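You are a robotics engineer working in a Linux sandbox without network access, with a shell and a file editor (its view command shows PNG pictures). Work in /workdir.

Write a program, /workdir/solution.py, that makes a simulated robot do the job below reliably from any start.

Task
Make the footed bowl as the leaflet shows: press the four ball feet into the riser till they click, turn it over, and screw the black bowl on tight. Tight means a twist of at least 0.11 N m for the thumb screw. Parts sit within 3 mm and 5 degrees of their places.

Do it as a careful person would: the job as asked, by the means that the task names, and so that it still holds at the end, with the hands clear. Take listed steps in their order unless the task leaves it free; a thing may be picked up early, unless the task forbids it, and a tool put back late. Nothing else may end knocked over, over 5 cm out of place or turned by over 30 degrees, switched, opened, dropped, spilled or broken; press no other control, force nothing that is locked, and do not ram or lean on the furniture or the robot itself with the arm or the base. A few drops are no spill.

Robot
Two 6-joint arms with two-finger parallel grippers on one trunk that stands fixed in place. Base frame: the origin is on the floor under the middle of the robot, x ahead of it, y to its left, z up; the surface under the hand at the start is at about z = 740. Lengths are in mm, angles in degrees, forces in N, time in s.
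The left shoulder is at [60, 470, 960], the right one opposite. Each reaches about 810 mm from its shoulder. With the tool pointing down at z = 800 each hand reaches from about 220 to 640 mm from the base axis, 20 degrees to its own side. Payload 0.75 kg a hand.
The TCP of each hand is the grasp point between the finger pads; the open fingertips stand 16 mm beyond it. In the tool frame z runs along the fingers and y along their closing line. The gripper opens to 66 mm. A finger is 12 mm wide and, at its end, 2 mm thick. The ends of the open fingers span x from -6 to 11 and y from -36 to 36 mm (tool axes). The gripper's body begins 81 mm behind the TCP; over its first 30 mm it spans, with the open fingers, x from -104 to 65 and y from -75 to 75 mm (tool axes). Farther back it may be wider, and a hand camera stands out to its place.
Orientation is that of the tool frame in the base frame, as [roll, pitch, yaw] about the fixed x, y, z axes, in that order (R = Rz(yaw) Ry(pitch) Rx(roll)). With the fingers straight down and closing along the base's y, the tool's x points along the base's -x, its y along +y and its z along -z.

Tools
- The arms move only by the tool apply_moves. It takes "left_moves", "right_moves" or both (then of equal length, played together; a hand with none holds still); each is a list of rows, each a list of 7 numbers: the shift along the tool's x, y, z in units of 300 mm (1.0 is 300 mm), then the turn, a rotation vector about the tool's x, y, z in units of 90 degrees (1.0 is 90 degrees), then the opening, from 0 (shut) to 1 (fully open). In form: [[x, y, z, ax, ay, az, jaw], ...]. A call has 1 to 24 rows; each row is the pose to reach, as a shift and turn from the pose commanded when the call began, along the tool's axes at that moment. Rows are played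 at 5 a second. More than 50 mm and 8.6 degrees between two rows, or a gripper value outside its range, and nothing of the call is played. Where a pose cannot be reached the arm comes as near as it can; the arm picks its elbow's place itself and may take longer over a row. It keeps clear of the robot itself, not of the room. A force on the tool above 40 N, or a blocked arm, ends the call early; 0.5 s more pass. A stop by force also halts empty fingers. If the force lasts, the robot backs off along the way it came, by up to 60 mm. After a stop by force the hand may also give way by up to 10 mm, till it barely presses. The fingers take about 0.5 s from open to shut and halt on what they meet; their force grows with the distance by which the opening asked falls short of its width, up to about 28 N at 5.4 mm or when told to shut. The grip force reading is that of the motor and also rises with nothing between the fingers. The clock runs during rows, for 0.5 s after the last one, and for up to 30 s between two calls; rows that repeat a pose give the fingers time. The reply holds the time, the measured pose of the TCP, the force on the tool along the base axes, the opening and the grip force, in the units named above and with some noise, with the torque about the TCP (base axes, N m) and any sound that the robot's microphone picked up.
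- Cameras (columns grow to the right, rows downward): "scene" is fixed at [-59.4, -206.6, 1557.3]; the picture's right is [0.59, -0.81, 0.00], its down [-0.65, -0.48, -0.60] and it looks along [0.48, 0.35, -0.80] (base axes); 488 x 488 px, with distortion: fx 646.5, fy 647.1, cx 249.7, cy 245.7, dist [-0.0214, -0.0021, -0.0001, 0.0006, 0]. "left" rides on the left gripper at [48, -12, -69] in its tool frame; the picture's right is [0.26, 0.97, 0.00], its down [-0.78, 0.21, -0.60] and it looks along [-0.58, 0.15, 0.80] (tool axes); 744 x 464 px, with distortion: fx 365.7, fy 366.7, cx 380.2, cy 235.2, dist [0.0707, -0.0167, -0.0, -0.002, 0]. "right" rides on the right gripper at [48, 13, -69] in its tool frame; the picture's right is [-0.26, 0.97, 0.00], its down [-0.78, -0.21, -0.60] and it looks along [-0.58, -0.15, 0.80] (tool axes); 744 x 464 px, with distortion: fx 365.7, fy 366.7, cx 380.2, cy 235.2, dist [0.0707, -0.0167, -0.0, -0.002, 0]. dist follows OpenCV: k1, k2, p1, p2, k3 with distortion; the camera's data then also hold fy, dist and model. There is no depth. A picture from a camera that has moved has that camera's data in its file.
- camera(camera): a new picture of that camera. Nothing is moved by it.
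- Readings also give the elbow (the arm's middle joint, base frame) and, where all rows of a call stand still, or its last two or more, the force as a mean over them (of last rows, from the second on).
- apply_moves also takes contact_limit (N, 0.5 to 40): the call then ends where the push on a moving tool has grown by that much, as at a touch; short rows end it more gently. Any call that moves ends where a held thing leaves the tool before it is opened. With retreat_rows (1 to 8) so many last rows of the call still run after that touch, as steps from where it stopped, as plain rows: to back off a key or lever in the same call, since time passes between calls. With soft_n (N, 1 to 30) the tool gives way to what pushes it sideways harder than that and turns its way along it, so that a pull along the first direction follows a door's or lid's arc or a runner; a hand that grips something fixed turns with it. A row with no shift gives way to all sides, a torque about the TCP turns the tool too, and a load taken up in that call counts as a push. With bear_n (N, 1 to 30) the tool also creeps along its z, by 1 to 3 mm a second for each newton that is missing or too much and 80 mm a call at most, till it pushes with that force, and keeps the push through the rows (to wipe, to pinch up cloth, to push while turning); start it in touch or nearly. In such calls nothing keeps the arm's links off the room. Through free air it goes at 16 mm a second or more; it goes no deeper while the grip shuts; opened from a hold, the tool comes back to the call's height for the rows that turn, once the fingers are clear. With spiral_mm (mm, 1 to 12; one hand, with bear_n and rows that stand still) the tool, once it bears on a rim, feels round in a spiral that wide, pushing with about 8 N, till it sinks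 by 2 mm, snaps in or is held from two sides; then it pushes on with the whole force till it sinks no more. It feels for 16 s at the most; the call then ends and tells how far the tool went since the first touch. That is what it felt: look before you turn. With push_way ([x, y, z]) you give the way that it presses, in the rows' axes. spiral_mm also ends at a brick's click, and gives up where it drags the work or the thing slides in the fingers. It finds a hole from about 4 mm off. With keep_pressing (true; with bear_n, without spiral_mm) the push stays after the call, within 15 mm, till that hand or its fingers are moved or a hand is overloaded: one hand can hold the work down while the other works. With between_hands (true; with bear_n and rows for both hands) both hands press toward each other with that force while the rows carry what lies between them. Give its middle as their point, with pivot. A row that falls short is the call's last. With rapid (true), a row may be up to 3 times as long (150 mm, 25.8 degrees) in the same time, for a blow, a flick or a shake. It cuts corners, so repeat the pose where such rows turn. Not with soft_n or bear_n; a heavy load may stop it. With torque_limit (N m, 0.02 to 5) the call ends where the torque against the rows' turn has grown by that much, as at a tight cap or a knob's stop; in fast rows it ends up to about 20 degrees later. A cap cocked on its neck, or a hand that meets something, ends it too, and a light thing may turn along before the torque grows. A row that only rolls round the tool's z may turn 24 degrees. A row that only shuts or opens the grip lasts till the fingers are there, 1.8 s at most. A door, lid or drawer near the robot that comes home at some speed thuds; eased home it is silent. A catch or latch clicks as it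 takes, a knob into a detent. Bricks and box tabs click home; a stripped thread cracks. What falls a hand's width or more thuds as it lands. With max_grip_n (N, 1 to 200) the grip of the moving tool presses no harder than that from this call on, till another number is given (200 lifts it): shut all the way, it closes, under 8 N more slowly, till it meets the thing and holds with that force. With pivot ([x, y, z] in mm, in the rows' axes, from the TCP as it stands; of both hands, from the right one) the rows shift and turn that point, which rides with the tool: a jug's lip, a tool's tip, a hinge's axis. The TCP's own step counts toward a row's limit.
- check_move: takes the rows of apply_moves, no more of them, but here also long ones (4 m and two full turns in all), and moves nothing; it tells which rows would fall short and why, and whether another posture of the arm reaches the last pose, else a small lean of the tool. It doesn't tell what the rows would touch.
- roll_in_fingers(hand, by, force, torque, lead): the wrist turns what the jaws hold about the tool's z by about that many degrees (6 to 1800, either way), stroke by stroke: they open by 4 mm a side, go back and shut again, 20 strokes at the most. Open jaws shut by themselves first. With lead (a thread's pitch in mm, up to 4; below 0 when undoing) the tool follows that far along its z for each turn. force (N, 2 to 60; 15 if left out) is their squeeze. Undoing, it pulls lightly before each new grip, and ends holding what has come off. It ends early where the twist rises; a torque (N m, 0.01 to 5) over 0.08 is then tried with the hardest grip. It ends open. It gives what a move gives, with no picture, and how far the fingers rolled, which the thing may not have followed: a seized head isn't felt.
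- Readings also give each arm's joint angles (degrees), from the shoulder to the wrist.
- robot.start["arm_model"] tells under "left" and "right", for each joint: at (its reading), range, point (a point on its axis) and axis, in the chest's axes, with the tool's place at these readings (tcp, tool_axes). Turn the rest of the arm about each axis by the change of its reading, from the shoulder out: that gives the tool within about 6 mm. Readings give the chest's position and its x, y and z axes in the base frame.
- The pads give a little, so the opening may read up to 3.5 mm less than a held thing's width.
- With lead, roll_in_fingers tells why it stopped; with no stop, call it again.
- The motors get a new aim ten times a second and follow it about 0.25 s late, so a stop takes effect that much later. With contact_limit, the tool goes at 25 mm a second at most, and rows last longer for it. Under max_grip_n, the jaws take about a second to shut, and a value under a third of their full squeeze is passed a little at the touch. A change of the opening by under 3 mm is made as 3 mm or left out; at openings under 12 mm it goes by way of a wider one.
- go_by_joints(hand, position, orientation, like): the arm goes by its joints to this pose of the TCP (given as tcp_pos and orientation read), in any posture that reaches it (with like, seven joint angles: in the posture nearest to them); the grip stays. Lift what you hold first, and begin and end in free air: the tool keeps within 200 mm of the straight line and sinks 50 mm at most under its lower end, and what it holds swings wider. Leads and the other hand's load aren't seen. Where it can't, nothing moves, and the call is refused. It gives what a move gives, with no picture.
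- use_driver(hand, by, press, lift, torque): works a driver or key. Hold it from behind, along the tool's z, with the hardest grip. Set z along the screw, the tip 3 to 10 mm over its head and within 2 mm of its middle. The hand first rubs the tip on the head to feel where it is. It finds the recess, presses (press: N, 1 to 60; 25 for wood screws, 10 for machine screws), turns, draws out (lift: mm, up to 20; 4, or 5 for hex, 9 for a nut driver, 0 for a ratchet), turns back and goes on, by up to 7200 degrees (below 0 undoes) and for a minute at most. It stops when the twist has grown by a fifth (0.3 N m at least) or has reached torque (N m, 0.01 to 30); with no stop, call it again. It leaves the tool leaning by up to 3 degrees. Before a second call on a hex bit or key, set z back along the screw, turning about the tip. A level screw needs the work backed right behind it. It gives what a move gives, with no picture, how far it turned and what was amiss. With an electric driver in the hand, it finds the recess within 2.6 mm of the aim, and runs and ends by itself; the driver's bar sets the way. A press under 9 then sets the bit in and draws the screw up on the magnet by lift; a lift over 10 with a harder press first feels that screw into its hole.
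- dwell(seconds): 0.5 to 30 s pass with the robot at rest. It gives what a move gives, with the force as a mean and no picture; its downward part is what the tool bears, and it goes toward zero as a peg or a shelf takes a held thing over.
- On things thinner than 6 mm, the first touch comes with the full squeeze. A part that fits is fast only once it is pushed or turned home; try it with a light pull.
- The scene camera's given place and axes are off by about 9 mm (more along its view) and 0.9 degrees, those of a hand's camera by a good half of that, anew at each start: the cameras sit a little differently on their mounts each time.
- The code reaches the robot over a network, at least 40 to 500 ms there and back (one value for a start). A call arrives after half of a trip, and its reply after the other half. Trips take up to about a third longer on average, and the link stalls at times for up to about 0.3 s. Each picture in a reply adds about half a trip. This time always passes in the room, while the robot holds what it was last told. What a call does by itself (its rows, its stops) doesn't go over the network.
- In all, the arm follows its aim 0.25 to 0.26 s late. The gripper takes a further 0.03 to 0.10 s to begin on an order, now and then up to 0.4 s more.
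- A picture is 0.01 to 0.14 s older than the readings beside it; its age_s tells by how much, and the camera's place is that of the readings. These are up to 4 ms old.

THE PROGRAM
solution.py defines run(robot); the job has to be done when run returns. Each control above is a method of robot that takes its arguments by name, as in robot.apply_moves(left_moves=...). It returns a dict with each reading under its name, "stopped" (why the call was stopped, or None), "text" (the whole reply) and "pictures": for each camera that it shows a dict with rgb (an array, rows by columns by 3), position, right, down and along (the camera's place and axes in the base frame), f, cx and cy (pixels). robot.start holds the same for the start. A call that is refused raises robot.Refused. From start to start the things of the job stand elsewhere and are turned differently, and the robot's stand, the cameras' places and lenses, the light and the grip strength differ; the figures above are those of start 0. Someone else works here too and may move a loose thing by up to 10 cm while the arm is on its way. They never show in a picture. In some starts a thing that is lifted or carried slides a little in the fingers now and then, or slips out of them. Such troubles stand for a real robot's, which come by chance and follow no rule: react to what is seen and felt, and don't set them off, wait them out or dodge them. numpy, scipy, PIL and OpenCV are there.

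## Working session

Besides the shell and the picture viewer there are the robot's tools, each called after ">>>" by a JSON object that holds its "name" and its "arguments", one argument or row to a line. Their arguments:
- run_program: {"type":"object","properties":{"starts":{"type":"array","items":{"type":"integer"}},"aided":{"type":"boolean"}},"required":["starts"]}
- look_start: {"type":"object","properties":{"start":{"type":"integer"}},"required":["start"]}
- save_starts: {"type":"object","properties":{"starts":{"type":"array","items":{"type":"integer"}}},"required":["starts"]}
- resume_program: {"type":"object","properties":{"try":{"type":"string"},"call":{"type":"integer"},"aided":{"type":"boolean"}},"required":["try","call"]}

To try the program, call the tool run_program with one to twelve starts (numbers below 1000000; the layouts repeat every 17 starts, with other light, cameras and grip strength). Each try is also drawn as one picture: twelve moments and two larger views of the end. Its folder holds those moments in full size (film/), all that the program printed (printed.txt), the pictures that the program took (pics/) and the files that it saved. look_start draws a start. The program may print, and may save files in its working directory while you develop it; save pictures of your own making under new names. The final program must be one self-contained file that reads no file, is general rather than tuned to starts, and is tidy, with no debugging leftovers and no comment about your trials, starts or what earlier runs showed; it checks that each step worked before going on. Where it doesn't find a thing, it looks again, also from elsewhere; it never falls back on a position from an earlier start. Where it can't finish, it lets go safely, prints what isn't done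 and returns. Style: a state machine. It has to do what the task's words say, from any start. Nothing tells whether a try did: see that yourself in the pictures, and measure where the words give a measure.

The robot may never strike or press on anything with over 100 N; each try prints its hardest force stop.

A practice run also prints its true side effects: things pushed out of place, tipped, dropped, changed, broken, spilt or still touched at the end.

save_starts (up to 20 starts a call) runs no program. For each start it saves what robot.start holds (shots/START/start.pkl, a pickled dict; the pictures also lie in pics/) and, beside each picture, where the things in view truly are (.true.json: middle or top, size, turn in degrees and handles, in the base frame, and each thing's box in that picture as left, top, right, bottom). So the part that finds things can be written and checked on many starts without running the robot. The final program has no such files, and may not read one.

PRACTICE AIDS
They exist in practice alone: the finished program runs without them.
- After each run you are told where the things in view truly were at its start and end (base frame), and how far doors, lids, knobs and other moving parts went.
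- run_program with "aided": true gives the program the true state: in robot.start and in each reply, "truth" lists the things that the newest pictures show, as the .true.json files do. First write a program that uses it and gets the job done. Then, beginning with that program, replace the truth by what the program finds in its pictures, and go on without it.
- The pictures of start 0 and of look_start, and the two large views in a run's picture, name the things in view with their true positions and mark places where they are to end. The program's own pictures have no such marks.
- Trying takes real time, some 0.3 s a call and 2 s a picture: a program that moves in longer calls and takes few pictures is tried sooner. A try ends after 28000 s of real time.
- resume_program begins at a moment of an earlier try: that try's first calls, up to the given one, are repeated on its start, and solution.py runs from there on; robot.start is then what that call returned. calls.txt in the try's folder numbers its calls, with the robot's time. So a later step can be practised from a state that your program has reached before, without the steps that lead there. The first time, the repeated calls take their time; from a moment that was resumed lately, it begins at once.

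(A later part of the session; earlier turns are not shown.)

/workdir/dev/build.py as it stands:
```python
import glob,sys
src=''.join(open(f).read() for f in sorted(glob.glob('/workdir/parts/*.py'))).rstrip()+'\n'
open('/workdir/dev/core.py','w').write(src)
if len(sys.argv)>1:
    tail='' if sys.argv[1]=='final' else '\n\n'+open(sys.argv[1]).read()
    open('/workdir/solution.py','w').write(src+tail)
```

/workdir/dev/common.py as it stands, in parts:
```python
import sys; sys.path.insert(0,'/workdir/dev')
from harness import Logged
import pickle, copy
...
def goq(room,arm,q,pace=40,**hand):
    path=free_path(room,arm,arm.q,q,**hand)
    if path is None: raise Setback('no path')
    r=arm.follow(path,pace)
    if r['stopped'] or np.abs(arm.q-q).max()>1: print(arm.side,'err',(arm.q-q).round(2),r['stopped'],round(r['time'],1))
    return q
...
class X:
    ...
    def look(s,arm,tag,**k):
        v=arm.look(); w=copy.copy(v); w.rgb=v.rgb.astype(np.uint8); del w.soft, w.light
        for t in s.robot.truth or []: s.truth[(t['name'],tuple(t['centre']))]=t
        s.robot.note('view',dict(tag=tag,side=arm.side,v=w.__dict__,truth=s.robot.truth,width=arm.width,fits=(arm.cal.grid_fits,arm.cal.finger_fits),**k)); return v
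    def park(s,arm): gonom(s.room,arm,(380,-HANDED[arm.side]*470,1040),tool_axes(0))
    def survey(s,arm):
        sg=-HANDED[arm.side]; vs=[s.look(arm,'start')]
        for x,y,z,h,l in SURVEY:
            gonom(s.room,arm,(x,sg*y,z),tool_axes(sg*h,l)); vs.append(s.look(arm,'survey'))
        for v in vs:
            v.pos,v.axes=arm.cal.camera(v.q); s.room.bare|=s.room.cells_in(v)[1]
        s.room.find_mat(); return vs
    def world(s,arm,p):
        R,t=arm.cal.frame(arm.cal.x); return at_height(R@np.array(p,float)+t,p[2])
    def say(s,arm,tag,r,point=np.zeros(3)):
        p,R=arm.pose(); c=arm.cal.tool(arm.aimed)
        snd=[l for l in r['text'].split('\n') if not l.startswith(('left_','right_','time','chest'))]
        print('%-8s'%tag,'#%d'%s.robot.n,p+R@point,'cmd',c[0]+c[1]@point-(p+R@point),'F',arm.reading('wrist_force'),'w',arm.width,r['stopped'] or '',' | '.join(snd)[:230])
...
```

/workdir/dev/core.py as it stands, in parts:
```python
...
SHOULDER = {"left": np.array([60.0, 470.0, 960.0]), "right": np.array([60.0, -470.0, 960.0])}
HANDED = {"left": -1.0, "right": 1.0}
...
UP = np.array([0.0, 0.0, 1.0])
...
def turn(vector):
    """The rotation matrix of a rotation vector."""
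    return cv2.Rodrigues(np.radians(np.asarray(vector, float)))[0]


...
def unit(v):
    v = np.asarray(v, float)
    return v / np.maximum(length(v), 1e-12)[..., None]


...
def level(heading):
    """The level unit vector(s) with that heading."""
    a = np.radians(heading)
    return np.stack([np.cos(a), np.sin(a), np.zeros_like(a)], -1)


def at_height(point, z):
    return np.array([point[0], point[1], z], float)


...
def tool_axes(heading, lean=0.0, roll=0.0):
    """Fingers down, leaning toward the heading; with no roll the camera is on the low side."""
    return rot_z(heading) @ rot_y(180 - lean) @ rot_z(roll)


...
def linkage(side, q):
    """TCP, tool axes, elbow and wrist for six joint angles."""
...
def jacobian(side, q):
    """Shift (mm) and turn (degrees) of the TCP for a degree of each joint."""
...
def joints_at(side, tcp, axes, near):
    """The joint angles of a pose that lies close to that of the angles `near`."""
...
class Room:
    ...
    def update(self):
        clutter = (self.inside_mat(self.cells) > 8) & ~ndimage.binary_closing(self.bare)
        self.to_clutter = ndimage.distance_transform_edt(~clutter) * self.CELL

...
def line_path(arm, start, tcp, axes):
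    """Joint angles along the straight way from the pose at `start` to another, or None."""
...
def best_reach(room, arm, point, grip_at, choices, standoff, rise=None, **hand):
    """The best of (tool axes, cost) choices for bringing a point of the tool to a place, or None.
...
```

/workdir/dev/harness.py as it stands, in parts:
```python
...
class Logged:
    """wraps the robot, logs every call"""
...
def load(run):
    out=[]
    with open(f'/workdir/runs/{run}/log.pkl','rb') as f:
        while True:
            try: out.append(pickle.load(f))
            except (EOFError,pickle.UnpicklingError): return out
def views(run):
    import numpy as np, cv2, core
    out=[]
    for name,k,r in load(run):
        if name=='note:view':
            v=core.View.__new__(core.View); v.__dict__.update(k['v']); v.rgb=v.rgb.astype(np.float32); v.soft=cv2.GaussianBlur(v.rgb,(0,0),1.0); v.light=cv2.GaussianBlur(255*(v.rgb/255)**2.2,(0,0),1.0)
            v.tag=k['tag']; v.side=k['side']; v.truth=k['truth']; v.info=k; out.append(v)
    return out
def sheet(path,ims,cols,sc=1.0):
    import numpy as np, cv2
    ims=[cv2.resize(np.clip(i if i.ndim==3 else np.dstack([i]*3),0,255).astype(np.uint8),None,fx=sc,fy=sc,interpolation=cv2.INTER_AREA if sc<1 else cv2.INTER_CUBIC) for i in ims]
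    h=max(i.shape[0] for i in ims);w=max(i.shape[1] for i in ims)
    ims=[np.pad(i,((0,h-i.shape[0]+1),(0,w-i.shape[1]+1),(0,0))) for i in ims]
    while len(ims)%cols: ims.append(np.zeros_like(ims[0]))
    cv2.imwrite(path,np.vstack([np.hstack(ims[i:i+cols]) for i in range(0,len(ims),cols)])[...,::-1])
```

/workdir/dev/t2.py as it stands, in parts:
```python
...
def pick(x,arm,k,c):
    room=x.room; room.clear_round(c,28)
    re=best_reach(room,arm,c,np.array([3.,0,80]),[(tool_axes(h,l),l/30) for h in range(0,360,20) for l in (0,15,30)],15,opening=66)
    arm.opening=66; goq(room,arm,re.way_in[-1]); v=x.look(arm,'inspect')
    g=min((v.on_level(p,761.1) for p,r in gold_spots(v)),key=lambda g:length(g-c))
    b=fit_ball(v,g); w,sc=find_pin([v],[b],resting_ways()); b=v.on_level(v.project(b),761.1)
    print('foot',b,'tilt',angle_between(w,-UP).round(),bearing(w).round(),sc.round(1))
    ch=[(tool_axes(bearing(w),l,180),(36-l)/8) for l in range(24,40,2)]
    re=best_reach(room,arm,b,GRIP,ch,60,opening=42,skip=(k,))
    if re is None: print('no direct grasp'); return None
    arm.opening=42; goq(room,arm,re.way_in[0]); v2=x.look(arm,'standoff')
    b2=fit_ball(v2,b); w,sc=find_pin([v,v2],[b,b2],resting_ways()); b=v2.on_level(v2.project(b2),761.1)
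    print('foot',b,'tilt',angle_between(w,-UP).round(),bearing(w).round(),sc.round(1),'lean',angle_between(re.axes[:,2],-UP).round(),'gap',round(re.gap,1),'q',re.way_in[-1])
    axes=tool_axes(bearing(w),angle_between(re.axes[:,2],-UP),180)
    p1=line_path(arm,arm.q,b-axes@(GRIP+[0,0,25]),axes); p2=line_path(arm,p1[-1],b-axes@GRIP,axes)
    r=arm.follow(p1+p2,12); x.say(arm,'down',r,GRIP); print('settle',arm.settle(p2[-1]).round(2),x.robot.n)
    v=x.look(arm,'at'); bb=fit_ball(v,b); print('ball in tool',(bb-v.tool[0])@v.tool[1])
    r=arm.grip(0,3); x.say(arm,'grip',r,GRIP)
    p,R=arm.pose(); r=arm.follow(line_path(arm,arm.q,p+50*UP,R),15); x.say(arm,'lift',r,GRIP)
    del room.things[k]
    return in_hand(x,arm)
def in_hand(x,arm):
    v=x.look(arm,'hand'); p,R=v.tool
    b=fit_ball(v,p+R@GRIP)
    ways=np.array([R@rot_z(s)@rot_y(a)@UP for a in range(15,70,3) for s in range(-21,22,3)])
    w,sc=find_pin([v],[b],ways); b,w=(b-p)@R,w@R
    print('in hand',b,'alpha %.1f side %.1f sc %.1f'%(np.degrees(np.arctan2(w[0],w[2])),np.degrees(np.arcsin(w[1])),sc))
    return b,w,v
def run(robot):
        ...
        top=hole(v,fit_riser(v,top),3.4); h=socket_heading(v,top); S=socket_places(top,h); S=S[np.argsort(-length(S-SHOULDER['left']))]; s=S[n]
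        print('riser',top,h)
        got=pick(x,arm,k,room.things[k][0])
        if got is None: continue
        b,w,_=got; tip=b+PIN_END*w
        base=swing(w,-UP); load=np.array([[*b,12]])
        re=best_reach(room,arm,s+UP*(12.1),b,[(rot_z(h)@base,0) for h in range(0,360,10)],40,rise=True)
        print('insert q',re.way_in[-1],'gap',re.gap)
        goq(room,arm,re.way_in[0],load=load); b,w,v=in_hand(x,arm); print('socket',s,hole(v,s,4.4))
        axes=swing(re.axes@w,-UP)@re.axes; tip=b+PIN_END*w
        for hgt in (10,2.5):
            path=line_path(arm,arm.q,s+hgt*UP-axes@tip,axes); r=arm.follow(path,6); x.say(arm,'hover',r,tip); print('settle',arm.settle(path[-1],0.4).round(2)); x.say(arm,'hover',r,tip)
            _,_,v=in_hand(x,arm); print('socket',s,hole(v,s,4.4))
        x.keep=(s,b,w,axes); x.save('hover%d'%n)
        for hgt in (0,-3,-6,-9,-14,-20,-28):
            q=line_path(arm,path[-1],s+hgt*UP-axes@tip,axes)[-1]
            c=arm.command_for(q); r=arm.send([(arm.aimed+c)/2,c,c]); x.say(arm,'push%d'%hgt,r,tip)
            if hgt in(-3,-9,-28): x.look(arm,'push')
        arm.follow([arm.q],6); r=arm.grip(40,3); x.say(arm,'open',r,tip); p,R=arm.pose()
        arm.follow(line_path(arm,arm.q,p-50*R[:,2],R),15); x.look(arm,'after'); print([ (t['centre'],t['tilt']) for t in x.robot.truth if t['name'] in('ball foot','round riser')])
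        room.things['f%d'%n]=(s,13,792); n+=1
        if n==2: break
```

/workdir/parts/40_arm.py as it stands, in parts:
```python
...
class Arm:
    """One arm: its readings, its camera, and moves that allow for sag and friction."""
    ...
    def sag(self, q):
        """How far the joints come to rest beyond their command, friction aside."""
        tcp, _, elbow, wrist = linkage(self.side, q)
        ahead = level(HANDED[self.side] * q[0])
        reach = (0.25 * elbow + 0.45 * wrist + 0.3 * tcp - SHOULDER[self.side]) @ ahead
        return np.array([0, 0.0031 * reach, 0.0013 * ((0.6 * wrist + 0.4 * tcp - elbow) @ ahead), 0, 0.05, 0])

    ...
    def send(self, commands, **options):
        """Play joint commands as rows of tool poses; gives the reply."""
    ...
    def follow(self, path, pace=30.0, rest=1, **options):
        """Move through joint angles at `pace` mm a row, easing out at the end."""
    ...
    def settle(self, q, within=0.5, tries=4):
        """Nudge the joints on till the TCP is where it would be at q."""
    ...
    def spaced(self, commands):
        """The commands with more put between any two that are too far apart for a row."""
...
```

```bash
cd /workdir/dev; python3 -c "
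from harness import *
import numpy as np, core
vs=views('010_start0')
sheet('../tmp/a.png',[v.rgb for v in vs[-6:]],2,1)
np.set_printoptions(precision=2,suppress=True,linewidth=170)
L=load('010_start0'); n=0
import core
cmd=None
for name,k,r in L:
    if name.startswith(('note','start')): continue
    n+=1
    if name=='apply_moves' and n>=23: 
        print(n,len(k['left_moves']),np.delete(r['left_joint angles'],2),r['left_tcp_pos'],np.array(k['left_moves'][-1][:3])*300,np.array(k['left_moves'][-1][3:6])*90)
"
```

```text
24 8 [27.9 48.2 82.2 51.5 41.1 90.2] [500.8, 120.4, 761.3] [10.19 -3.57 59.93] [ 0.71  0.63 -0.26]
25 2 [28.1 48.2 81.8 51.3 41.3 90.6] [501.5, 117.8, 763.2] [ 13.13  -2.21 -10.3 ] [0.91 1.01 0.89]
26 2 [28.1 47.9 82.5 52.2 40.6 90.5] [501.1, 118.1, 763.0] [-7.56 -2.3  -2.2 ] [ 0.24 -0.22 -1.2 ]
27 2 [28.  47.9 82.5 51.2 41.1 90.3] [499.1, 120.0, 762.0] [-10.52   2.2    9.7 ] [-1.17 -1.07 -0.02]
28 2 [28.  48.1 82.4 52.1 40.8 90.1] [500.7, 118.9, 761.7] [ 1.19 -0.55  0.57] [ 0.02  0.35 -0.35]
30 3 [28.  48.1 82.3 51.7 40.9 90.5] [501.0, 119.3, 761.7] [0. 0. 0.] [0. 0. 0.]
31 7 [28.  42.3 83.1 46.3 44.3 97.1] [499.3, 122.0, 807.0] [ 38.86   8.42 -46.71] [ 0.54 -0.1   0.67]
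33 24 [ 62.9  43.4  79.5 -53.7  55.1 106.4] [425.9, 45.3, 831.1] [51.61 86.64 32.61] [ 10.93 -63.82  93.86]
34 2 [ 62.9  43.7  79.5 -53.9  55.  106.6] [425.9, 45.4, 828.1] [2.9  1.07 2.59] [-0.29  0.11  0.27]
36 7 [ 63.5  46.2  80.5 -57.2  54.4 110.6] [423.0, 48.7, 805.7] [19.37  4.33 13.77] [-0.44 -1.6   0.83]
37 2 [ 63.5  46.   80.3 -57.7  54.5 110.8] [424.1, 47.1, 808.9] [-16.53  -8.89 -12.61] [ 1.59 -1.05 -1.46]
38 2 [ 63.7  45.9  80.6 -57.5  54.9 111. ] [421.9, 48.9, 808.2] [5.17 5.93 1.36] [-0.97  0.62  0.21]
39 2 [ 63.6  45.9  80.3 -57.5  54.8 110.8] [423.2, 47.2, 809.9] [-9.3  -2.9   2.45] [ 0.58 -0.58 -0.73]
40 2 [ 63.5  45.9  80.8 -57.9  54.3 111. ] [423.5, 48.7, 808.4] [14.16  8.72 11.2 ] [-1.49  0.57  1.63]
42 4 [ 63.5  46.9  80.3 -58.2  54.  111.3] [424.1, 47.5, 801.2] [ 6.49 -7.38 -0.95] [ 1.03 -0.16  0.03]
43 2 [ 63.5  46.9  80.  -57.7  54.5 111.3] [424.0, 47.2, 802.6] [-9.98 -2.82 -9.61] [ 0.56 -0.1  -1.39]
44 2 [ 63.6  46.9  80.2 -58.2  54.1 111.4] [423.8, 46.6, 802.4] [1.44 2.03 0.94] [ 0.02 -0.17  0.77]
45 2 [ 63.5  46.6  80.5 -57.9  54.1 111.7] [423.2, 48.1, 802.4] [-3.67  5.31  4.86] [-0.87  0.21 -0.7 ]
46 2 [ 63.6  46.9  80.6 -58.3  54.4 111.9] [422.9, 49.0, 801.0] [12.8  -2.25  3.61] [-0.12  0.01  1.43]
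```

View /workdir/tmp/a.png

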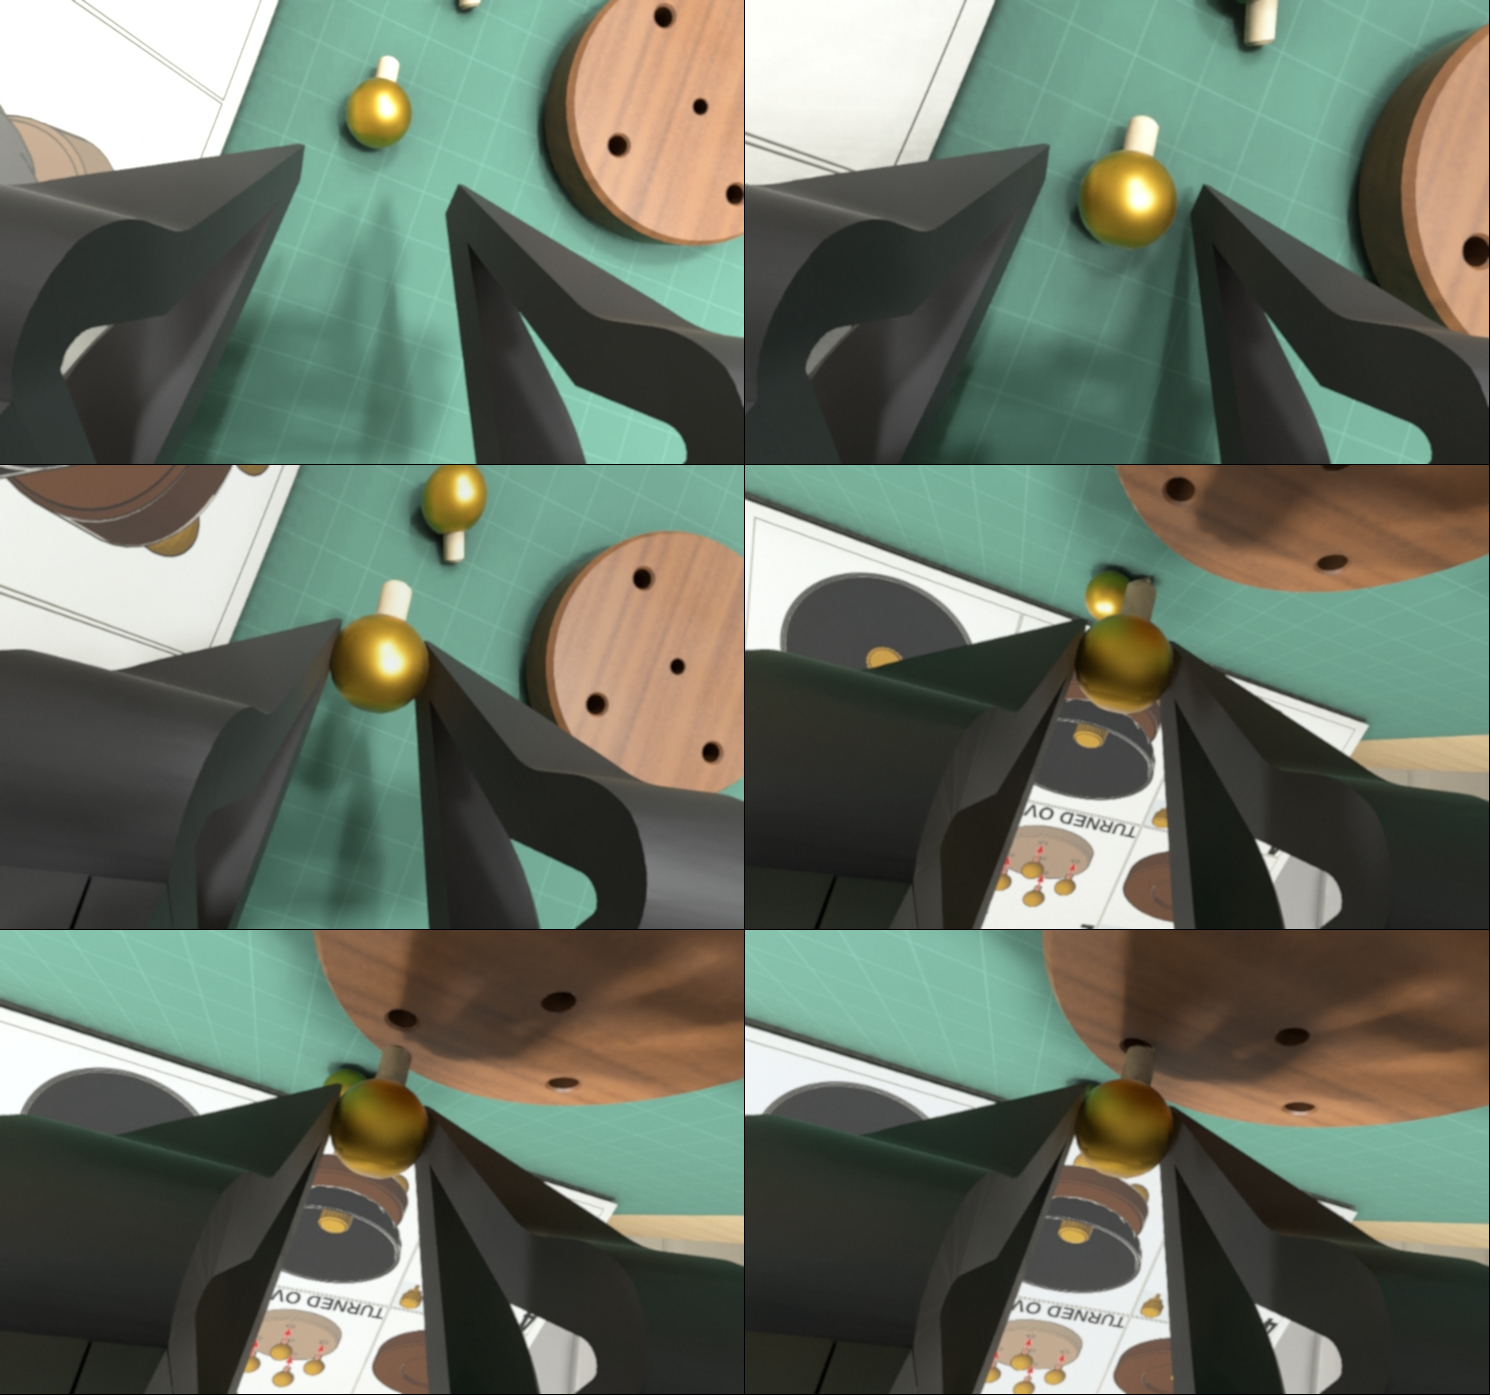

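```bash
cd /workdir; python3 - <<'EOF'
s=open('dev/t2.py').read()
s=s.replace("goq(room,arm,re.way_in[0],load=load); b,w,v=in_hand(x,arm);","goq(room,arm,re.way_in[0],load=load); v=x.look(arm,'over');")
s=s.replace("""x.say(arm,'hover',r,tip); print('settle',arm.settle(path[-1],0.4).round(2)); x.say(arm,'hover',r,tip)
            _,_,v=in_hand(x,arm);""","""x.say(arm,'hover',r,tip)
            v=x.look(arm,'hover');""")
s=s.replace("; print('settle',arm.settle(p2[-1]).round(2),x.robot.n)","")
s=s.replace("if n==2: break","if n==1: break")
open('dev/t2.py','w').write(s)
s=open('dev/common.py').read()
s=s.replace("('left_','right_','time','chest')","('left_','right_','time','chest','left joints','right joints')")
open('dev/common.py','w').write(s)
EOF
cat dev/common.py dev/t2.py > tmp/tail.py; python3 dev/build.py tmp/tail.py; python3 -c "import solution"
```

```text
(no output)
```

>>> {"name": "run_program", "arguments": {
  "starts": [0],
  "aided": true
}}

```text
start 0: the program crashed; ended at 53 s after 35 calls; force stops 0; side effects: ball foot is still touched; picture: runs/011_start0/film.png
truly, at the start (base frame, mm): round riser middle [387.0, 65.0, 758.0], turned -89.0 degrees; black bowl middle [400.0, 348.0, 771.0], turned -84.0 degrees; ball foot middle [506.0, 110.0, 760.0], turned -142.0 degrees; ball foot middle [493.0, 44.0, 759.0], turned 54.0 degrees; ball foot middle [304.0, 17.0, 760.0], turned 138.0 degrees; ball foot middle [277.0, 77.0, 760.0], turned 179.0 degrees; thumb screw middle [439.0, -125.0, 770.0], turned -89.0 degrees; bowl project board middle [477.0, 66.0, 752.0], turned -89.0 degrees; bowl leaflet middle [651.0, 68.0, 882.0], turned -89.0 degrees; teal t-shirt middle [428.0, -489.0, 772.0], its own corners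 (two of the hem, then the upper outer ends) [[403.0, -516.0, 741.0], [413.0, -457.0, 741.0], [398.0, -398.0, 741.0], [472.0, -533.0, 741.0]], the middle of its top edge [443.0, -465.0, 801.0], 19% lying open
truly, at the end (base frame, mm): round riser middle [387.0, 65.0, 758.0], turned -89.0 degrees; black bowl middle [400.0, 348.0, 771.0], turned -84.0 degrees; ball foot middle [415.0, 40.0, 783.0], turned 179.0 degrees; ball foot middle [493.0, 44.0, 759.0], turned 54.0 degrees; ball foot middle [304.0, 17.0, 760.0], turned 138.0 degrees; ball foot middle [277.0, 77.0, 760.0], turned 179.0 degrees; thumb screw middle [439.0, -125.0, 770.0], turned -89.0 degrees; bowl project board middle [477.0, 66.0, 752.0], turned -89.0 degrees; bowl leaflet middle [651.0, 68.0, 882.0], turned -89.0 degrees; teal t-shirt middle [428.0, -489.0, 772.0], its own corners (two of the hem, then the upper outer ends) [[403.0, -516.0, 741.0], [413.0, -457.0, 741.0], [398.0, -398.0, 741.0], [472.0, -533.0, 741.0]], the middle of its top edge [443.0, -465.0, 801.0], 19% lying open
riser [410.2  92.3 767. ] 45.0
foot [528.5 141.4 761.1] tilt 90.0 -82.0 2.3
foot [528.4 141.4 761.1] tilt 83.0 -81.0 2.1 lean 38.0 gap 11.2 q [28.  48.3 81.8 51.1 41.7 89.9]
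down     #24 [529.4 142.5 760.4] cmd [ 4.  -6.6 11.1] F [-2.8  1.8  1.9] w 42.0  
ball in tool [4.5 1.1 6.9]
grip     #26 [530.9 141.2 761.2] cmd [ 2.6 -5.3 10.4] F [-2.   0.9  0.3] w 22.6  
lift     #27 [529.  141.7 809.2] cmd [ 4.  -4.7 23.4] F [ 2.8 -0.8 -2.1] w 22.6  
in hand [ 4.9 -0.2  5.3] alpha 42.7 side 1.3 sc 2.4
insert q [ 63.6  51.1  74.  -54.3  59.9 111.6] gap 1.2198470404507589
socket [437.1  65.5 767. ] [435.9  65.2 767. ]
hover    #32 [435.1  66.4 773.7] cmd [ 5.2 -1.1  8.8] F [ 1.  -0.1  0.7] w 22.6  
socket [437.1  65.5 767. ] [436.9  65.5 767. ]
hover    #34 [435.8  66.3 767.3] cmd [ 6.9 -4.5 12.4] F [-2.2  3.3  1.4] w 22.6  
socket [437.1  65.5 767. ] None
Traceback (most recent call last):
  File "solution.py", line 1074, in run
    x.keep=(s,b,w,axes); x.save('hover%d'%n)
                         ~~~~~~^^^^^^^^^^^^^
  File "solution.py", line 1013, in save
    pickle.dump(({k:(a.cal,a.aimed,a.way,a.bias,a.opening) for k,a in s.arms.items()},s.room,getattr(s,'keep',None)),open(name+'.state','wb')); print('saved',name,'after call',s.robot.n)
    ~~~~~~~~~~~^^^^^^^^^^^^^^^^^^^^^^^^^^^^^^^^^^^^^^^^^^^^^^^^^^^^^^^^^^^^^^^^^^^^^^^^^^^^^^^^^^^^^^^^^^^^^^^^^^^^^^^^^^^^^^^^^^^^^^^^^^^^^^^
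_pickle.PicklingError: Can't pickle <class '<run_path>.Calibration'>: import of module '<run_path>' failed
```

```bash
cd /workdir; cat >> dev/harness.py <<'EOF'
def snap(path,obj,G):
    class P(pickle.Pickler):
        def persistent_id(s,o):
            if isinstance(o,Logged): return ('robot',)
            if isinstance(o,type) and G.get(o.__name__) is o and o.__module__ in('<run_path>','core'): return ('class',o.__name__)
    with open(path,'wb') as f: P(f).dump(obj)
def unsnap(path,G,robot):
    class U(pickle.Unpickler):
        def persistent_load(s,p): return robot if p[0]=='robot' else G[p[1]]
    with open(path,'rb') as f: return U(f).load()
EOF
python3 - <<'EOF'
s=open('dev/common.py').read()
s=s.replace("from harness import Logged","from harness import Logged, snap, unsnap")
a=s.index("        pickle.dump(({k:")
s=s[:a]+"""        snap(name+'.state',s,globals()); print('saved',name,'after call',s.robot.n)
def resume(robot,path):
    robot=Logged(robot); x=unsnap('/workdir/runs/'+path+'.state',globals(),robot); return x
"""
open('dev/common.py','w').write(s)
EOF
cat dev/common.py dev/t2.py > tmp/tail.py; python3 dev/build.py tmp/tail.py; python3 -c "import solution"
```

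```text
(no output)
```

>>> {"name": "run_program", "arguments": {
  "starts": [0],
  "aided": true
}}

```text
start 0: the program ran to its end; ended at 67 s after 49 calls; force stops 0; side effects: none; picture: runs/012_start0/film.png
truly, at the start (base frame, mm): round riser middle [387.0, 65.0, 758.0], turned -89.0 degrees; black bowl middle [400.0, 348.0, 771.0], turned -84.0 degrees; ball foot middle [506.0, 110.0, 760.0], turned -142.0 degrees; ball foot middle [493.0, 44.0, 759.0], turned 54.0 degrees; ball foot middle [304.0, 17.0, 760.0], turned 138.0 degrees; ball foot middle [277.0, 77.0, 760.0], turned 179.0 degrees; thumb screw middle [439.0, -125.0, 770.0], turned -89.0 degrees; bowl project board middle [477.0, 66.0, 752.0], turned -89.0 degrees; bowl leaflet middle [651.0, 68.0, 882.0], turned -89.0 degrees; teal t-shirt middle [428.0, -489.0, 772.0], its own corners (two of the hem, then the upper outer ends) [[403.0, -516.0, 741.0], [413.0, -457.0, 741.0], [398.0, -398.0, 741.0], [472.0, -533.0, 741.0]], the middle of its top edge [443.0, -465.0, 801.0], 19% lying open
truly, at the end (base frame, mm): round riser middle [391.0, 59.0, 758.0], turned -87.0 degrees; black bowl middle [400.0, 348.0, 771.0], turned -84.0 degrees; ball foot middle [422.0, 33.0, 780.0], turned 179.0 degrees; ball foot middle [493.0, 44.0, 759.0], turned 54.0 degrees; ball foot middle [304.0, 17.0, 760.0], turned 138.0 degrees; ball foot middle [277.0, 77.0, 760.0], turned 179.0 degrees; thumb screw middle [439.0, -125.0, 770.0], turned -89.0 degrees; bowl project board middle [477.0, 66.0, 752.0], turned -89.0 degrees; bowl leaflet middle [651.0, 68.0, 882.0], turned -89.0 degrees; teal t-shirt middle [428.0, -489.0, 772.0], its own corners (two of the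 hem, then the upper outer ends) [[403.0, -516.0, 741.0], [413.0, -457.0, 741.0], [398.0, -398.0, 741.0], [472.0, -533.0, 741.0]], the middle of its top edge [443.0, -465.0, 801.0], 19% lying open
riser [410.2  92.4 767. ] 45.0
foot [528.5 141.4 761.1] tilt 91.0 -82.0 2.3
foot [528.4 141.2 761.1] tilt 83.0 -81.0 2.1 lean 38.0 gap 11.2 q [28.  48.3 81.8 51.1 41.8 89.9]
down     #24 [529.4 142.  760.1] cmd [ 4.  -6.4 11.5] F [-2.8  1.7  1.9] w 42.0  
ball in tool [4.2 1.  6.3]
grip     #26 [529.7 140.4 760.8] cmd [ 3.8 -4.9 10.9] F [-3.2  1.6  0.2] w 22.6  
lift     #27 [527.7 141.4 808. ] cmd [ 4.  -5.2 24. ] F [ 2.4 -0.3 -2.7] w 22.6  
in hand [ 4.8 -0.1  4.9] alpha 42.7 side 1.5 sc 2.4
insert q [ 63.6  51.3  73.7 -54.2  60.2 112.1] gap 0.7857265455048719
socket [437.1  65.5 767. ] [436.   65.2 767. ]
hover    #32 [434.2  67.3 772.8] cmd [ 6.1 -1.9  9.7] F [-0.6  1.3  0.7] w 22.6  
socket [437.1  65.5 767. ] [436.9  65.5 767. ]
hover    #34 [435.4  64.6 766.6] cmd [ 7.3 -4.  12.9] F [-3.8  2.9  0.6] w 22.6  
socket [437.1  65.5 767. ] [435.6  65.1 767. ]
saved hover0 after call 35
push0    #36 [435.9  64.3 766.4] cmd [ 6.8 -3.6 10.6] F [-3.1  2.2  2.6] w 22.6  
push-3   #37 [437.4  63.5 766.4] cmd [ 5.3 -2.9  7.6] F [-3.7  4.6  4.7] w 22.6  
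push-6   #39 [439.   62.3 766.4] cmd [ 3.7 -1.7  4.5] F [-3.5  2.8  7.2] w 22.6  
push-9   #40 [439.7  62.3 766.2] cmd [ 3.1 -1.8  1.8] F [-4.4  5.8  8.9] w 22.6  
push-14  #42 [442.5  60.7 765.7] cmd [ 0.3 -0.3 -2.8] F [-2.6  3.5 11.3] w 22.6  
push-20  #43 [443.3  60.6 761.4] cmd [-0.4 -0.2 -4.6] F [-4.2  4.3 11.4] w 22.4  
push-28  #44 [444.7  59.7 761. ] cmd [ -1.8   0.5 -12.2] F [-6.7  7.1 19.6] w 22.4  
open     #47 [445.   57.2 760.4] cmd [ 5.  -2.5 10.4] F [-1.   0.4  0. ] w 40.5  
[([391.0, 59.0, 758.0], 0), ([422.0, 33.0, 780.0], 14), ([493.0, 44.0, 759.0], 66), ([304.0, 17.0, 760.0], 81), ([277.0, 77.0, 760.0], 81)]
```

```bash
cd /workdir/dev; python3 -c "
from harness import *
import numpy as np, core
vs=views('012_start0')
sheet('../tmp/a.png',[v.rgb[:280,230:550] for v in vs[-6:]],3,1.6)
for v in vs[-7:]: print(v.tag,[(t['centre'],t['tilt'],t['yaw']) for t in v.truth if t['name'] in('ball foot','round riser')][:2])
L=load('012_start0'); print([r['text'] for n,k,r in L if n=='apply_moves'][-3])
"
```

```text
over [([387.0, 65.0, 758.0], 0, -89.0), ([415.0, 37.0, 812.0], 1, 179.0)]
hover [([387.0, 65.0, 758.0], 0, -89.0), ([413.0, 40.0, 789.0], 2, 179.0)]
hover [([387.0, 65.0, 758.0], 0, -89.0), ([415.0, 38.0, 783.0], 1, 178.0)]
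push [([388.0, 63.0, 758.0], 0, -89.0), ([416.0, 37.0, 783.0], 1, 179.0)]
push [([390.0, 62.0, 758.0], 0, -89.0), ([418.0, 35.0, 783.0], 3, 179.0)]
push [([390.0, 61.0, 758.0], 0, -88.0), ([421.0, 34.0, 780.0], 14, 179.0)]
after [([391.0, 59.0, 758.0], 0, -87.0), ([422.0, 33.0, 780.0], 14, 179.0)]
time: 63.4
left_tcp_pos: [433.5, 42.0, 791.8]
left_orientation: [-176.5, 46.7, -159.7]
left_wrist_force: [-2.5, 3.9, 1.7]
left_moment: [0.02, -0.1, 0.01]
left_width: 22.4
left_grip_force: 27.7
left_joint angles: [63.4, 52.2, 0.0, 71.9, -55.6, 60.0, 113.5]
left_elbow: [182.0, 225.1, 1097.1]
right_tcp_pos: [379.8, -472.0, 1038.6]
right_orientation: [-179.8, 0.0, 180.0]
right_wrist_force: [0.6, 0.4, 0.6]
right_moment: [0.0, -0.01, -0.01]
right_width: 66.0
right_grip_force: 0.0
right_joint angles: [-0.3, -7.3, 0.0, 102.4, -0.2, 84.9, -0.3]
right_elbow: [80.9, -470.1, 1264.9]
left joints allow a turn about the tool's z of: [280.0, -60.0]
chest position: [-0.0, 0.1, 960.1]
chest axes: [[1.0, 0.0, 0.0], [0.0, 1.0, 0.0], [0.0, 0.0, 1.0]]
```

View /workdir/tmp/a.png

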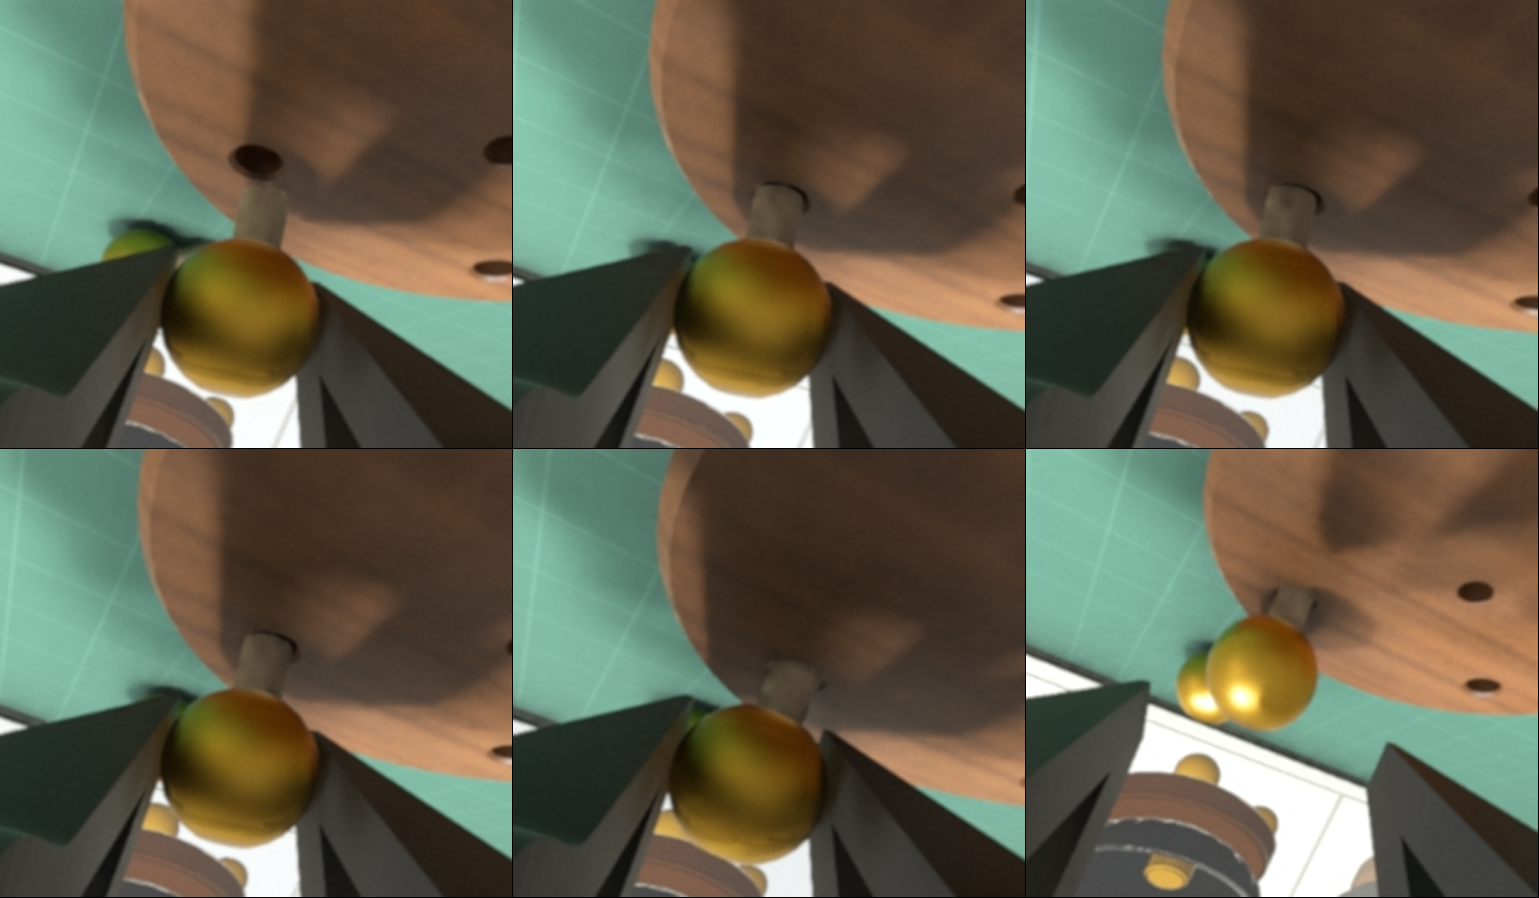

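```bash
cd /workdir/dev; cat >> harness.py <<'EOF'
def joint_log(run,side='left',aimed=None):
    """per apply_moves: n, q, command, torque, reply"""
    import numpy as np, core
    from core import Arm, linkage, joints_at, jacobian, turn
    L=load(run); st=L[0][2]
    class R: start=st
    rd=dict(st); a=Arm(R,side,rd); c=a.aimed if aimed is None else aimed; n=0; out=[]
    for name,k,r in L[1:]:
        if name.startswith('note'): continue
        n+=1
        if name!='apply_moves' or side+'_moves' not in k or 'refused' in r: continue
        p,Rm=linkage(side,c)[:2]
        for row in k[side+'_moves']:
            c=joints_at(side,p+Rm@np.array(row[:3])*300,Rm@turn(np.array(row[3:6])*90),c)
        rd.update(r); q=a.q; J=jacobian(side,q)
        F=np.array(r.get(side+'_mean force',r[side+'_wrist_force'])); M=np.array(r[side+'_moment'])
        tau=np.degrees(J[:3].T@np.array(r[side+'_wrist_force']))/1000+J[3:].T@M
        out.append(dict(n=n,q=q,c=c,tau=tau,sag=a.sag(q),F=F,r=r,k=k))
    return out
EOF
python3 -c "
from harness import *
import numpy as np
np.set_printoptions(precision=2,suppress=True,linewidth=170)
D=joint_log('012_start0')
for d in D[-13:]: print(d['n'],d['q'],'lag',d['q']-d['c']-d['sag'],'tau',d['tau'])
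D=[d for run in ('012_start0','011_start0','010_start0') for d in joint_log(run)]
for j in range(6):
    x=np.array([(d['q']-d['c']-d['sag'])[j] for d in D]); y=np.array([d['tau'][j] for d in D]); s=np.polyfit(x,y,1); print(j,s,np.std(y-np.polyval(s,x)).round(2),np.std(y).round(2))
"
```

```text
30 [ 63.69  47.16  73.64 -52.    62.77 108.78] lag [-0.21 -0.45  0.22  0.19 -0.27  0.33] tau [-0.36  0.34  0.81  0.26  0.47  0.04]
32 [ 63.56  49.09  74.4  -52.53  61.1  109.98] lag [ 0.26 -0.88  0.26  0.66 -0.37 -0.42] tau [-0.22 -0.13  0.28  0.03  0.3  -0.02]
34 [ 63.55  50.04  73.89 -53.02  60.44 110.66] lag [ 0.27 -0.78  0.72  0.54 -0.54 -0.41] tau [ 0.57  0.4   1.19  0.5   0.61 -0.03]
36 [ 63.53  50.16  73.68 -53.    60.44 110.64] lag [ 0.24 -0.96  0.56  0.7  -0.37 -0.67] tau [ 0.47 -0.85  0.34  0.22  0.59  0.02]
37 [ 63.51  50.38  73.38 -53.33  60.51 110.94] lag [ 0.22 -1.1   0.3   0.53 -0.11 -0.66] tau [-0.09 -1.56  0.55  0.06  1.14 -0.06]
39 [ 63.49  50.7   72.91 -53.63  60.62 111.17] lag [ 0.22 -1.14 -0.13  0.37  0.2  -0.68] tau [ 0.45 -3.2  -0.67 -0.3   0.94 -0.04]
40 [ 63.48  50.81  72.86 -53.88  60.63 111.39] lag [ 0.22 -1.39 -0.13  0.27  0.39 -0.75] tau [-0.24 -3.62 -0.19 -0.35  1.6  -0.06]
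42 [ 63.38  51.11  72.62 -54.56  60.28 111.96] lag [ 0.12 -1.68 -0.34 -0.11  0.38 -0.7 ] tau [-0.21 -5.42 -1.74 -0.89  1.29 -0.03]
43 [ 63.31  51.7   72.36 -54.74  60.06 112.44] lag [ 0.06 -1.82 -0.46  0.02  0.51 -0.78] tau [ 0.2  -5.21 -1.31 -0.74  1.47 -0.06]
44 [ 63.44  51.99  72.31 -55.81  60.05 113.47] lag [ 0.2  -2.53 -0.27 -0.64  0.95 -0.47] tau [ 0.2  -9.05 -2.41 -1.31  2.5  -0.09]
46 [ 63.46  52.18  71.94 -55.68  60.03 113.57] lag [ 0.31 -0.65  0.08  0.28  0.13 -0.2 ] tau [-0.4  -0.19  0.91  0.14  0.89  0.01]
47 [ 63.41  52.18  71.87 -55.65  59.8  113.48] lag [ 0.26 -0.64  0.01  0.31 -0.09 -0.29] tau [ 0.27  0.18  0.29  0.16  0.1  -0.02]
48 [ 67.13  46.82  75.19 -53.47  63.79 113.75] lag [-0.33  1.05 -0.56  0.13 -0.01 -0.23] tau [ 0.58  0.69 -0.51 -0.07 -0.85 -0.03]
0 [ 0.33 -0.02] 0.35 0.36
1 [1.14 0.04] 1.22 1.53
2 [1.44 0.01] 0.73 0.92
3 [ 0.28 -0.05] 0.23 0.25
4 [0.95 0.32] 0.68 0.74
5 [0.06 0.01] 0.03 0.04
```

```bash
cd /workdir/dev; cat > f1.py <<'EOF'
from harness import *
import numpy as np, core, glob, pickle
from core import *
np.set_printoptions(precision=2,suppress=True,linewidth=170)
def hist(run,side):
    L=load(run); st=L[0][2]
    class R: start=st
    rd=dict(st); a=Arm(R,side,rd); c=a.aimed; out=[]; qprev=a.q
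    for name,k,r in L[1:]:
        if name!='apply_moves' or side+'_moves' not in k or 'refused' in r: continue
        p,Rm=linkage(side,c)[:2]; cs=[c]
        for row in k[side+'_moves']:
            c=joints_at(side,p+Rm@np.array(row[:3])*300,Rm@turn(np.array(row[3:6])*90),c); cs.append(c)
        rd.update(r); q=a.q; cs=np.array(cs)
        if len(cs)>6 and np.abs(cs[-1]-cs[-2]).max()<0.01 and np.abs(q-c).max()<3 and q[2]>40:
            v=cs[-2]-cs[-6]; out.append((side,q,c,v))
    return out
D={run:hist(run,'left')+hist(run,'right') for run in [r.split('/')[-1] for r in sorted(glob.glob('../runs/009*'))]}
def feats(side,q):
    tcp,ax,el,wr=linkage(side,q); J=jacobian(side,q); s=HANDED[side]
    H=J[3:].T; pts=np.array([SHOULDER[side],SHOULDER[side],el,wr,wr,wr])
    def g(P,upto): return np.array([np.cross(H[j],P-pts[j])@-UP/1000*(j<=upto) for j in range(6)])
    return np.array([g(el,1),g(wr,2),g(tcp,5),g(tcp+100*ax[:,0],5)-g(tcp,5)]).T
for j in range(6):
    print('joint',j+1)
    A=[];B=[]
    for run,d in D.items():
        X=[];Y=[]
        for side,q,c,v in d:
            if abs(v[j])<1.0: continue
            f=feats(side,q)[j]; w=np.sign(v[j]); load_=abs(f[:3]@[1,1,1] if j<3 else f[2])
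            X.append([*f,-w,-w*load_,1]); Y.append((q-c)[j])
        A+=X;B+=Y; D[run]=d
        X=np.array(X);Y=np.array(Y)
    A=np.array(A);B=np.array(B); s=np.linalg.lstsq(A,B,rcond=None)[0]; r=B-A@s; print(' all',len(B),s,'res',r.std().round(2))
    i=0
    for run,d in D.items():
        n=sum(abs(v[j])>=1 for _,_,_,v in d); rr=r[i:i+n]; w=A[i:i+n,4]; i+=n
        print('   %s mean %.2f fric %.2f sd %.2f'%(run[9:],rr.mean(),(rr*w).mean(),rr.std()),end=';')
    print()
EOF
python3 f1.py
```

```text
joint 1
 all 94 [ 0.   -0.   -0.    0.    0.35  0.    0.06] res 0.14
   10 mean 0.03 fric 0.03 sd 0.14;   13 mean -0.02 fric 0.01 sd 0.13;   2 mean 0.03 fric 0.02 sd 0.14;   4 mean -0.03 fric -0.03 sd 0.12;   7 mean -0.03 fric -0.03 sd 0.17;   8 mean 0.01 fric -0.01 sd 0.11;
joint 2
 all 132 [ 0.53  1.72  1.02 -0.71  0.07  0.56 -0.04] res 0.17
   10 mean -0.02 fric 0.02 sd 0.14;   13 mean 0.09 fric 0.10 sd 0.26;   2 mean -0.02 fric -0.01 sd 0.14;   4 mean 0.03 fric -0.03 sd 0.12;   7 mean -0.09 fric -0.03 sd 0.15;   8 mean 0.02 fric -0.04 sd 0.11;
joint 3
 all 104 [ 0.    2.02 -0.03  0.21  0.19  0.44 -0.12] res 0.22
   10 mean -0.02 fric 0.01 sd 0.21;   13 mean -0.13 fric 0.08 sd 0.27;   2 mean 0.06 fric -0.02 sd 0.19;   4 mean -0.02 fric -0.04 sd 0.23;   7 mean 0.09 fric -0.03 sd 0.14;   8 mean 0.02 fric -0.01 sd 0.18;
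joint 4
 all 59 [ 0.    0.    3.96 -0.26  0.11 -0.53 -0.13] res 0.16
   10 mean -0.01 fric 0.05 sd 0.13;   13 mean -0.02 fric -0.00 sd 0.12;   2 mean -0.05 fric 0.01 sd 0.15;   4 mean 0.01 fric -0.10 sd 0.17;   7 mean 0.09 fric -0.04 sd 0.15;   8 mean -0.03 fric 0.09 sd 0.20;
joint 5
 all 84 [ 0.    0.    1.9  -0.49  0.09  0.44  0.01] res 0.18
   10 mean 0.02 fric 0.02 sd 0.16;   13 mean -0.05 fric -0.02 sd 0.18;   2 mean 0.06 fric 0.08 sd 0.21;   4 mean 0.01 fric -0.03 sd 0.17;   7 mean -0.03 fric -0.07 sd 0.17;   8 mean -0.00 fric 0.01 sd 0.17;
joint 6
 all 89 [ 0.   -0.    0.   -5.67  0.31 -0.    0.11] res 0.18
   10 mean 0.05 fric 0.05 sd 0.14;   13 mean -0.09 fric -0.04 sd 0.23;   2 mean 0.07 fric 0.05 sd 0.16;   4 mean -0.00 fric 0.02 sd 0.13;   7 mean -0.04 fric -0.04 sd 0.16;   8 mean -0.00 fric -0.03 sd 0.17;
```

```bash
cd /workdir; cat > dev/t3.py <<'EOF'
def run(robot):
    x=X(robot); arm=x.L; room=x.room; x.park(x.arms['right']); vs=x.survey(arm)
    room.things['bowl']=(x.world(arm,(400,348,771)),70,815)
    rng=np.random.default_rng(0)
    for pos,h,l in (((480,200),-30,0),((490,200),10,43),((300,190),-130,43),((480,210),-80,40)):
        axes=tool_axes(h,l); tip=np.array([3.,0,16]); P=x.world(arm,(*pos,753))
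        re=best_reach(room,arm,P+8*UP,tip,[(axes,0)],40,rise=True,opening=0)
        if re is None: print('none'); continue
        arm.opening=0; goq(room,arm,re.way_in[0]); arm.follow(re.way_in,10); q0=re.way_in[-1]; inward=unit(at_height(SHOULDER['left']-P,0))
        for k in range(26):
            d=8+3*k if k<9 else 20+14*np.sin(k*0.9)
            off=-d*UP+inward*0.5*(d-10)+(k>8)*14*level(k*50.)
            q=line_path(arm,q0,P+off-axes@tip,axes)[-1]; c=q-arm.sag(q)
            r=arm.send(arm.spaced([(arm.aimed+c)/2,c,c,c]))
            if r['stopped']: print(r['stopped']); break
        x.say(arm,'end',r,tip)
        arm.follow(re.way_in[::-1],10)
EOF
cat dev/common.py dev/t3.py > tmp/tail.py; python3 dev/build.py tmp/tail.py; python3 -c "import solution"
```

```text
(no output)
```

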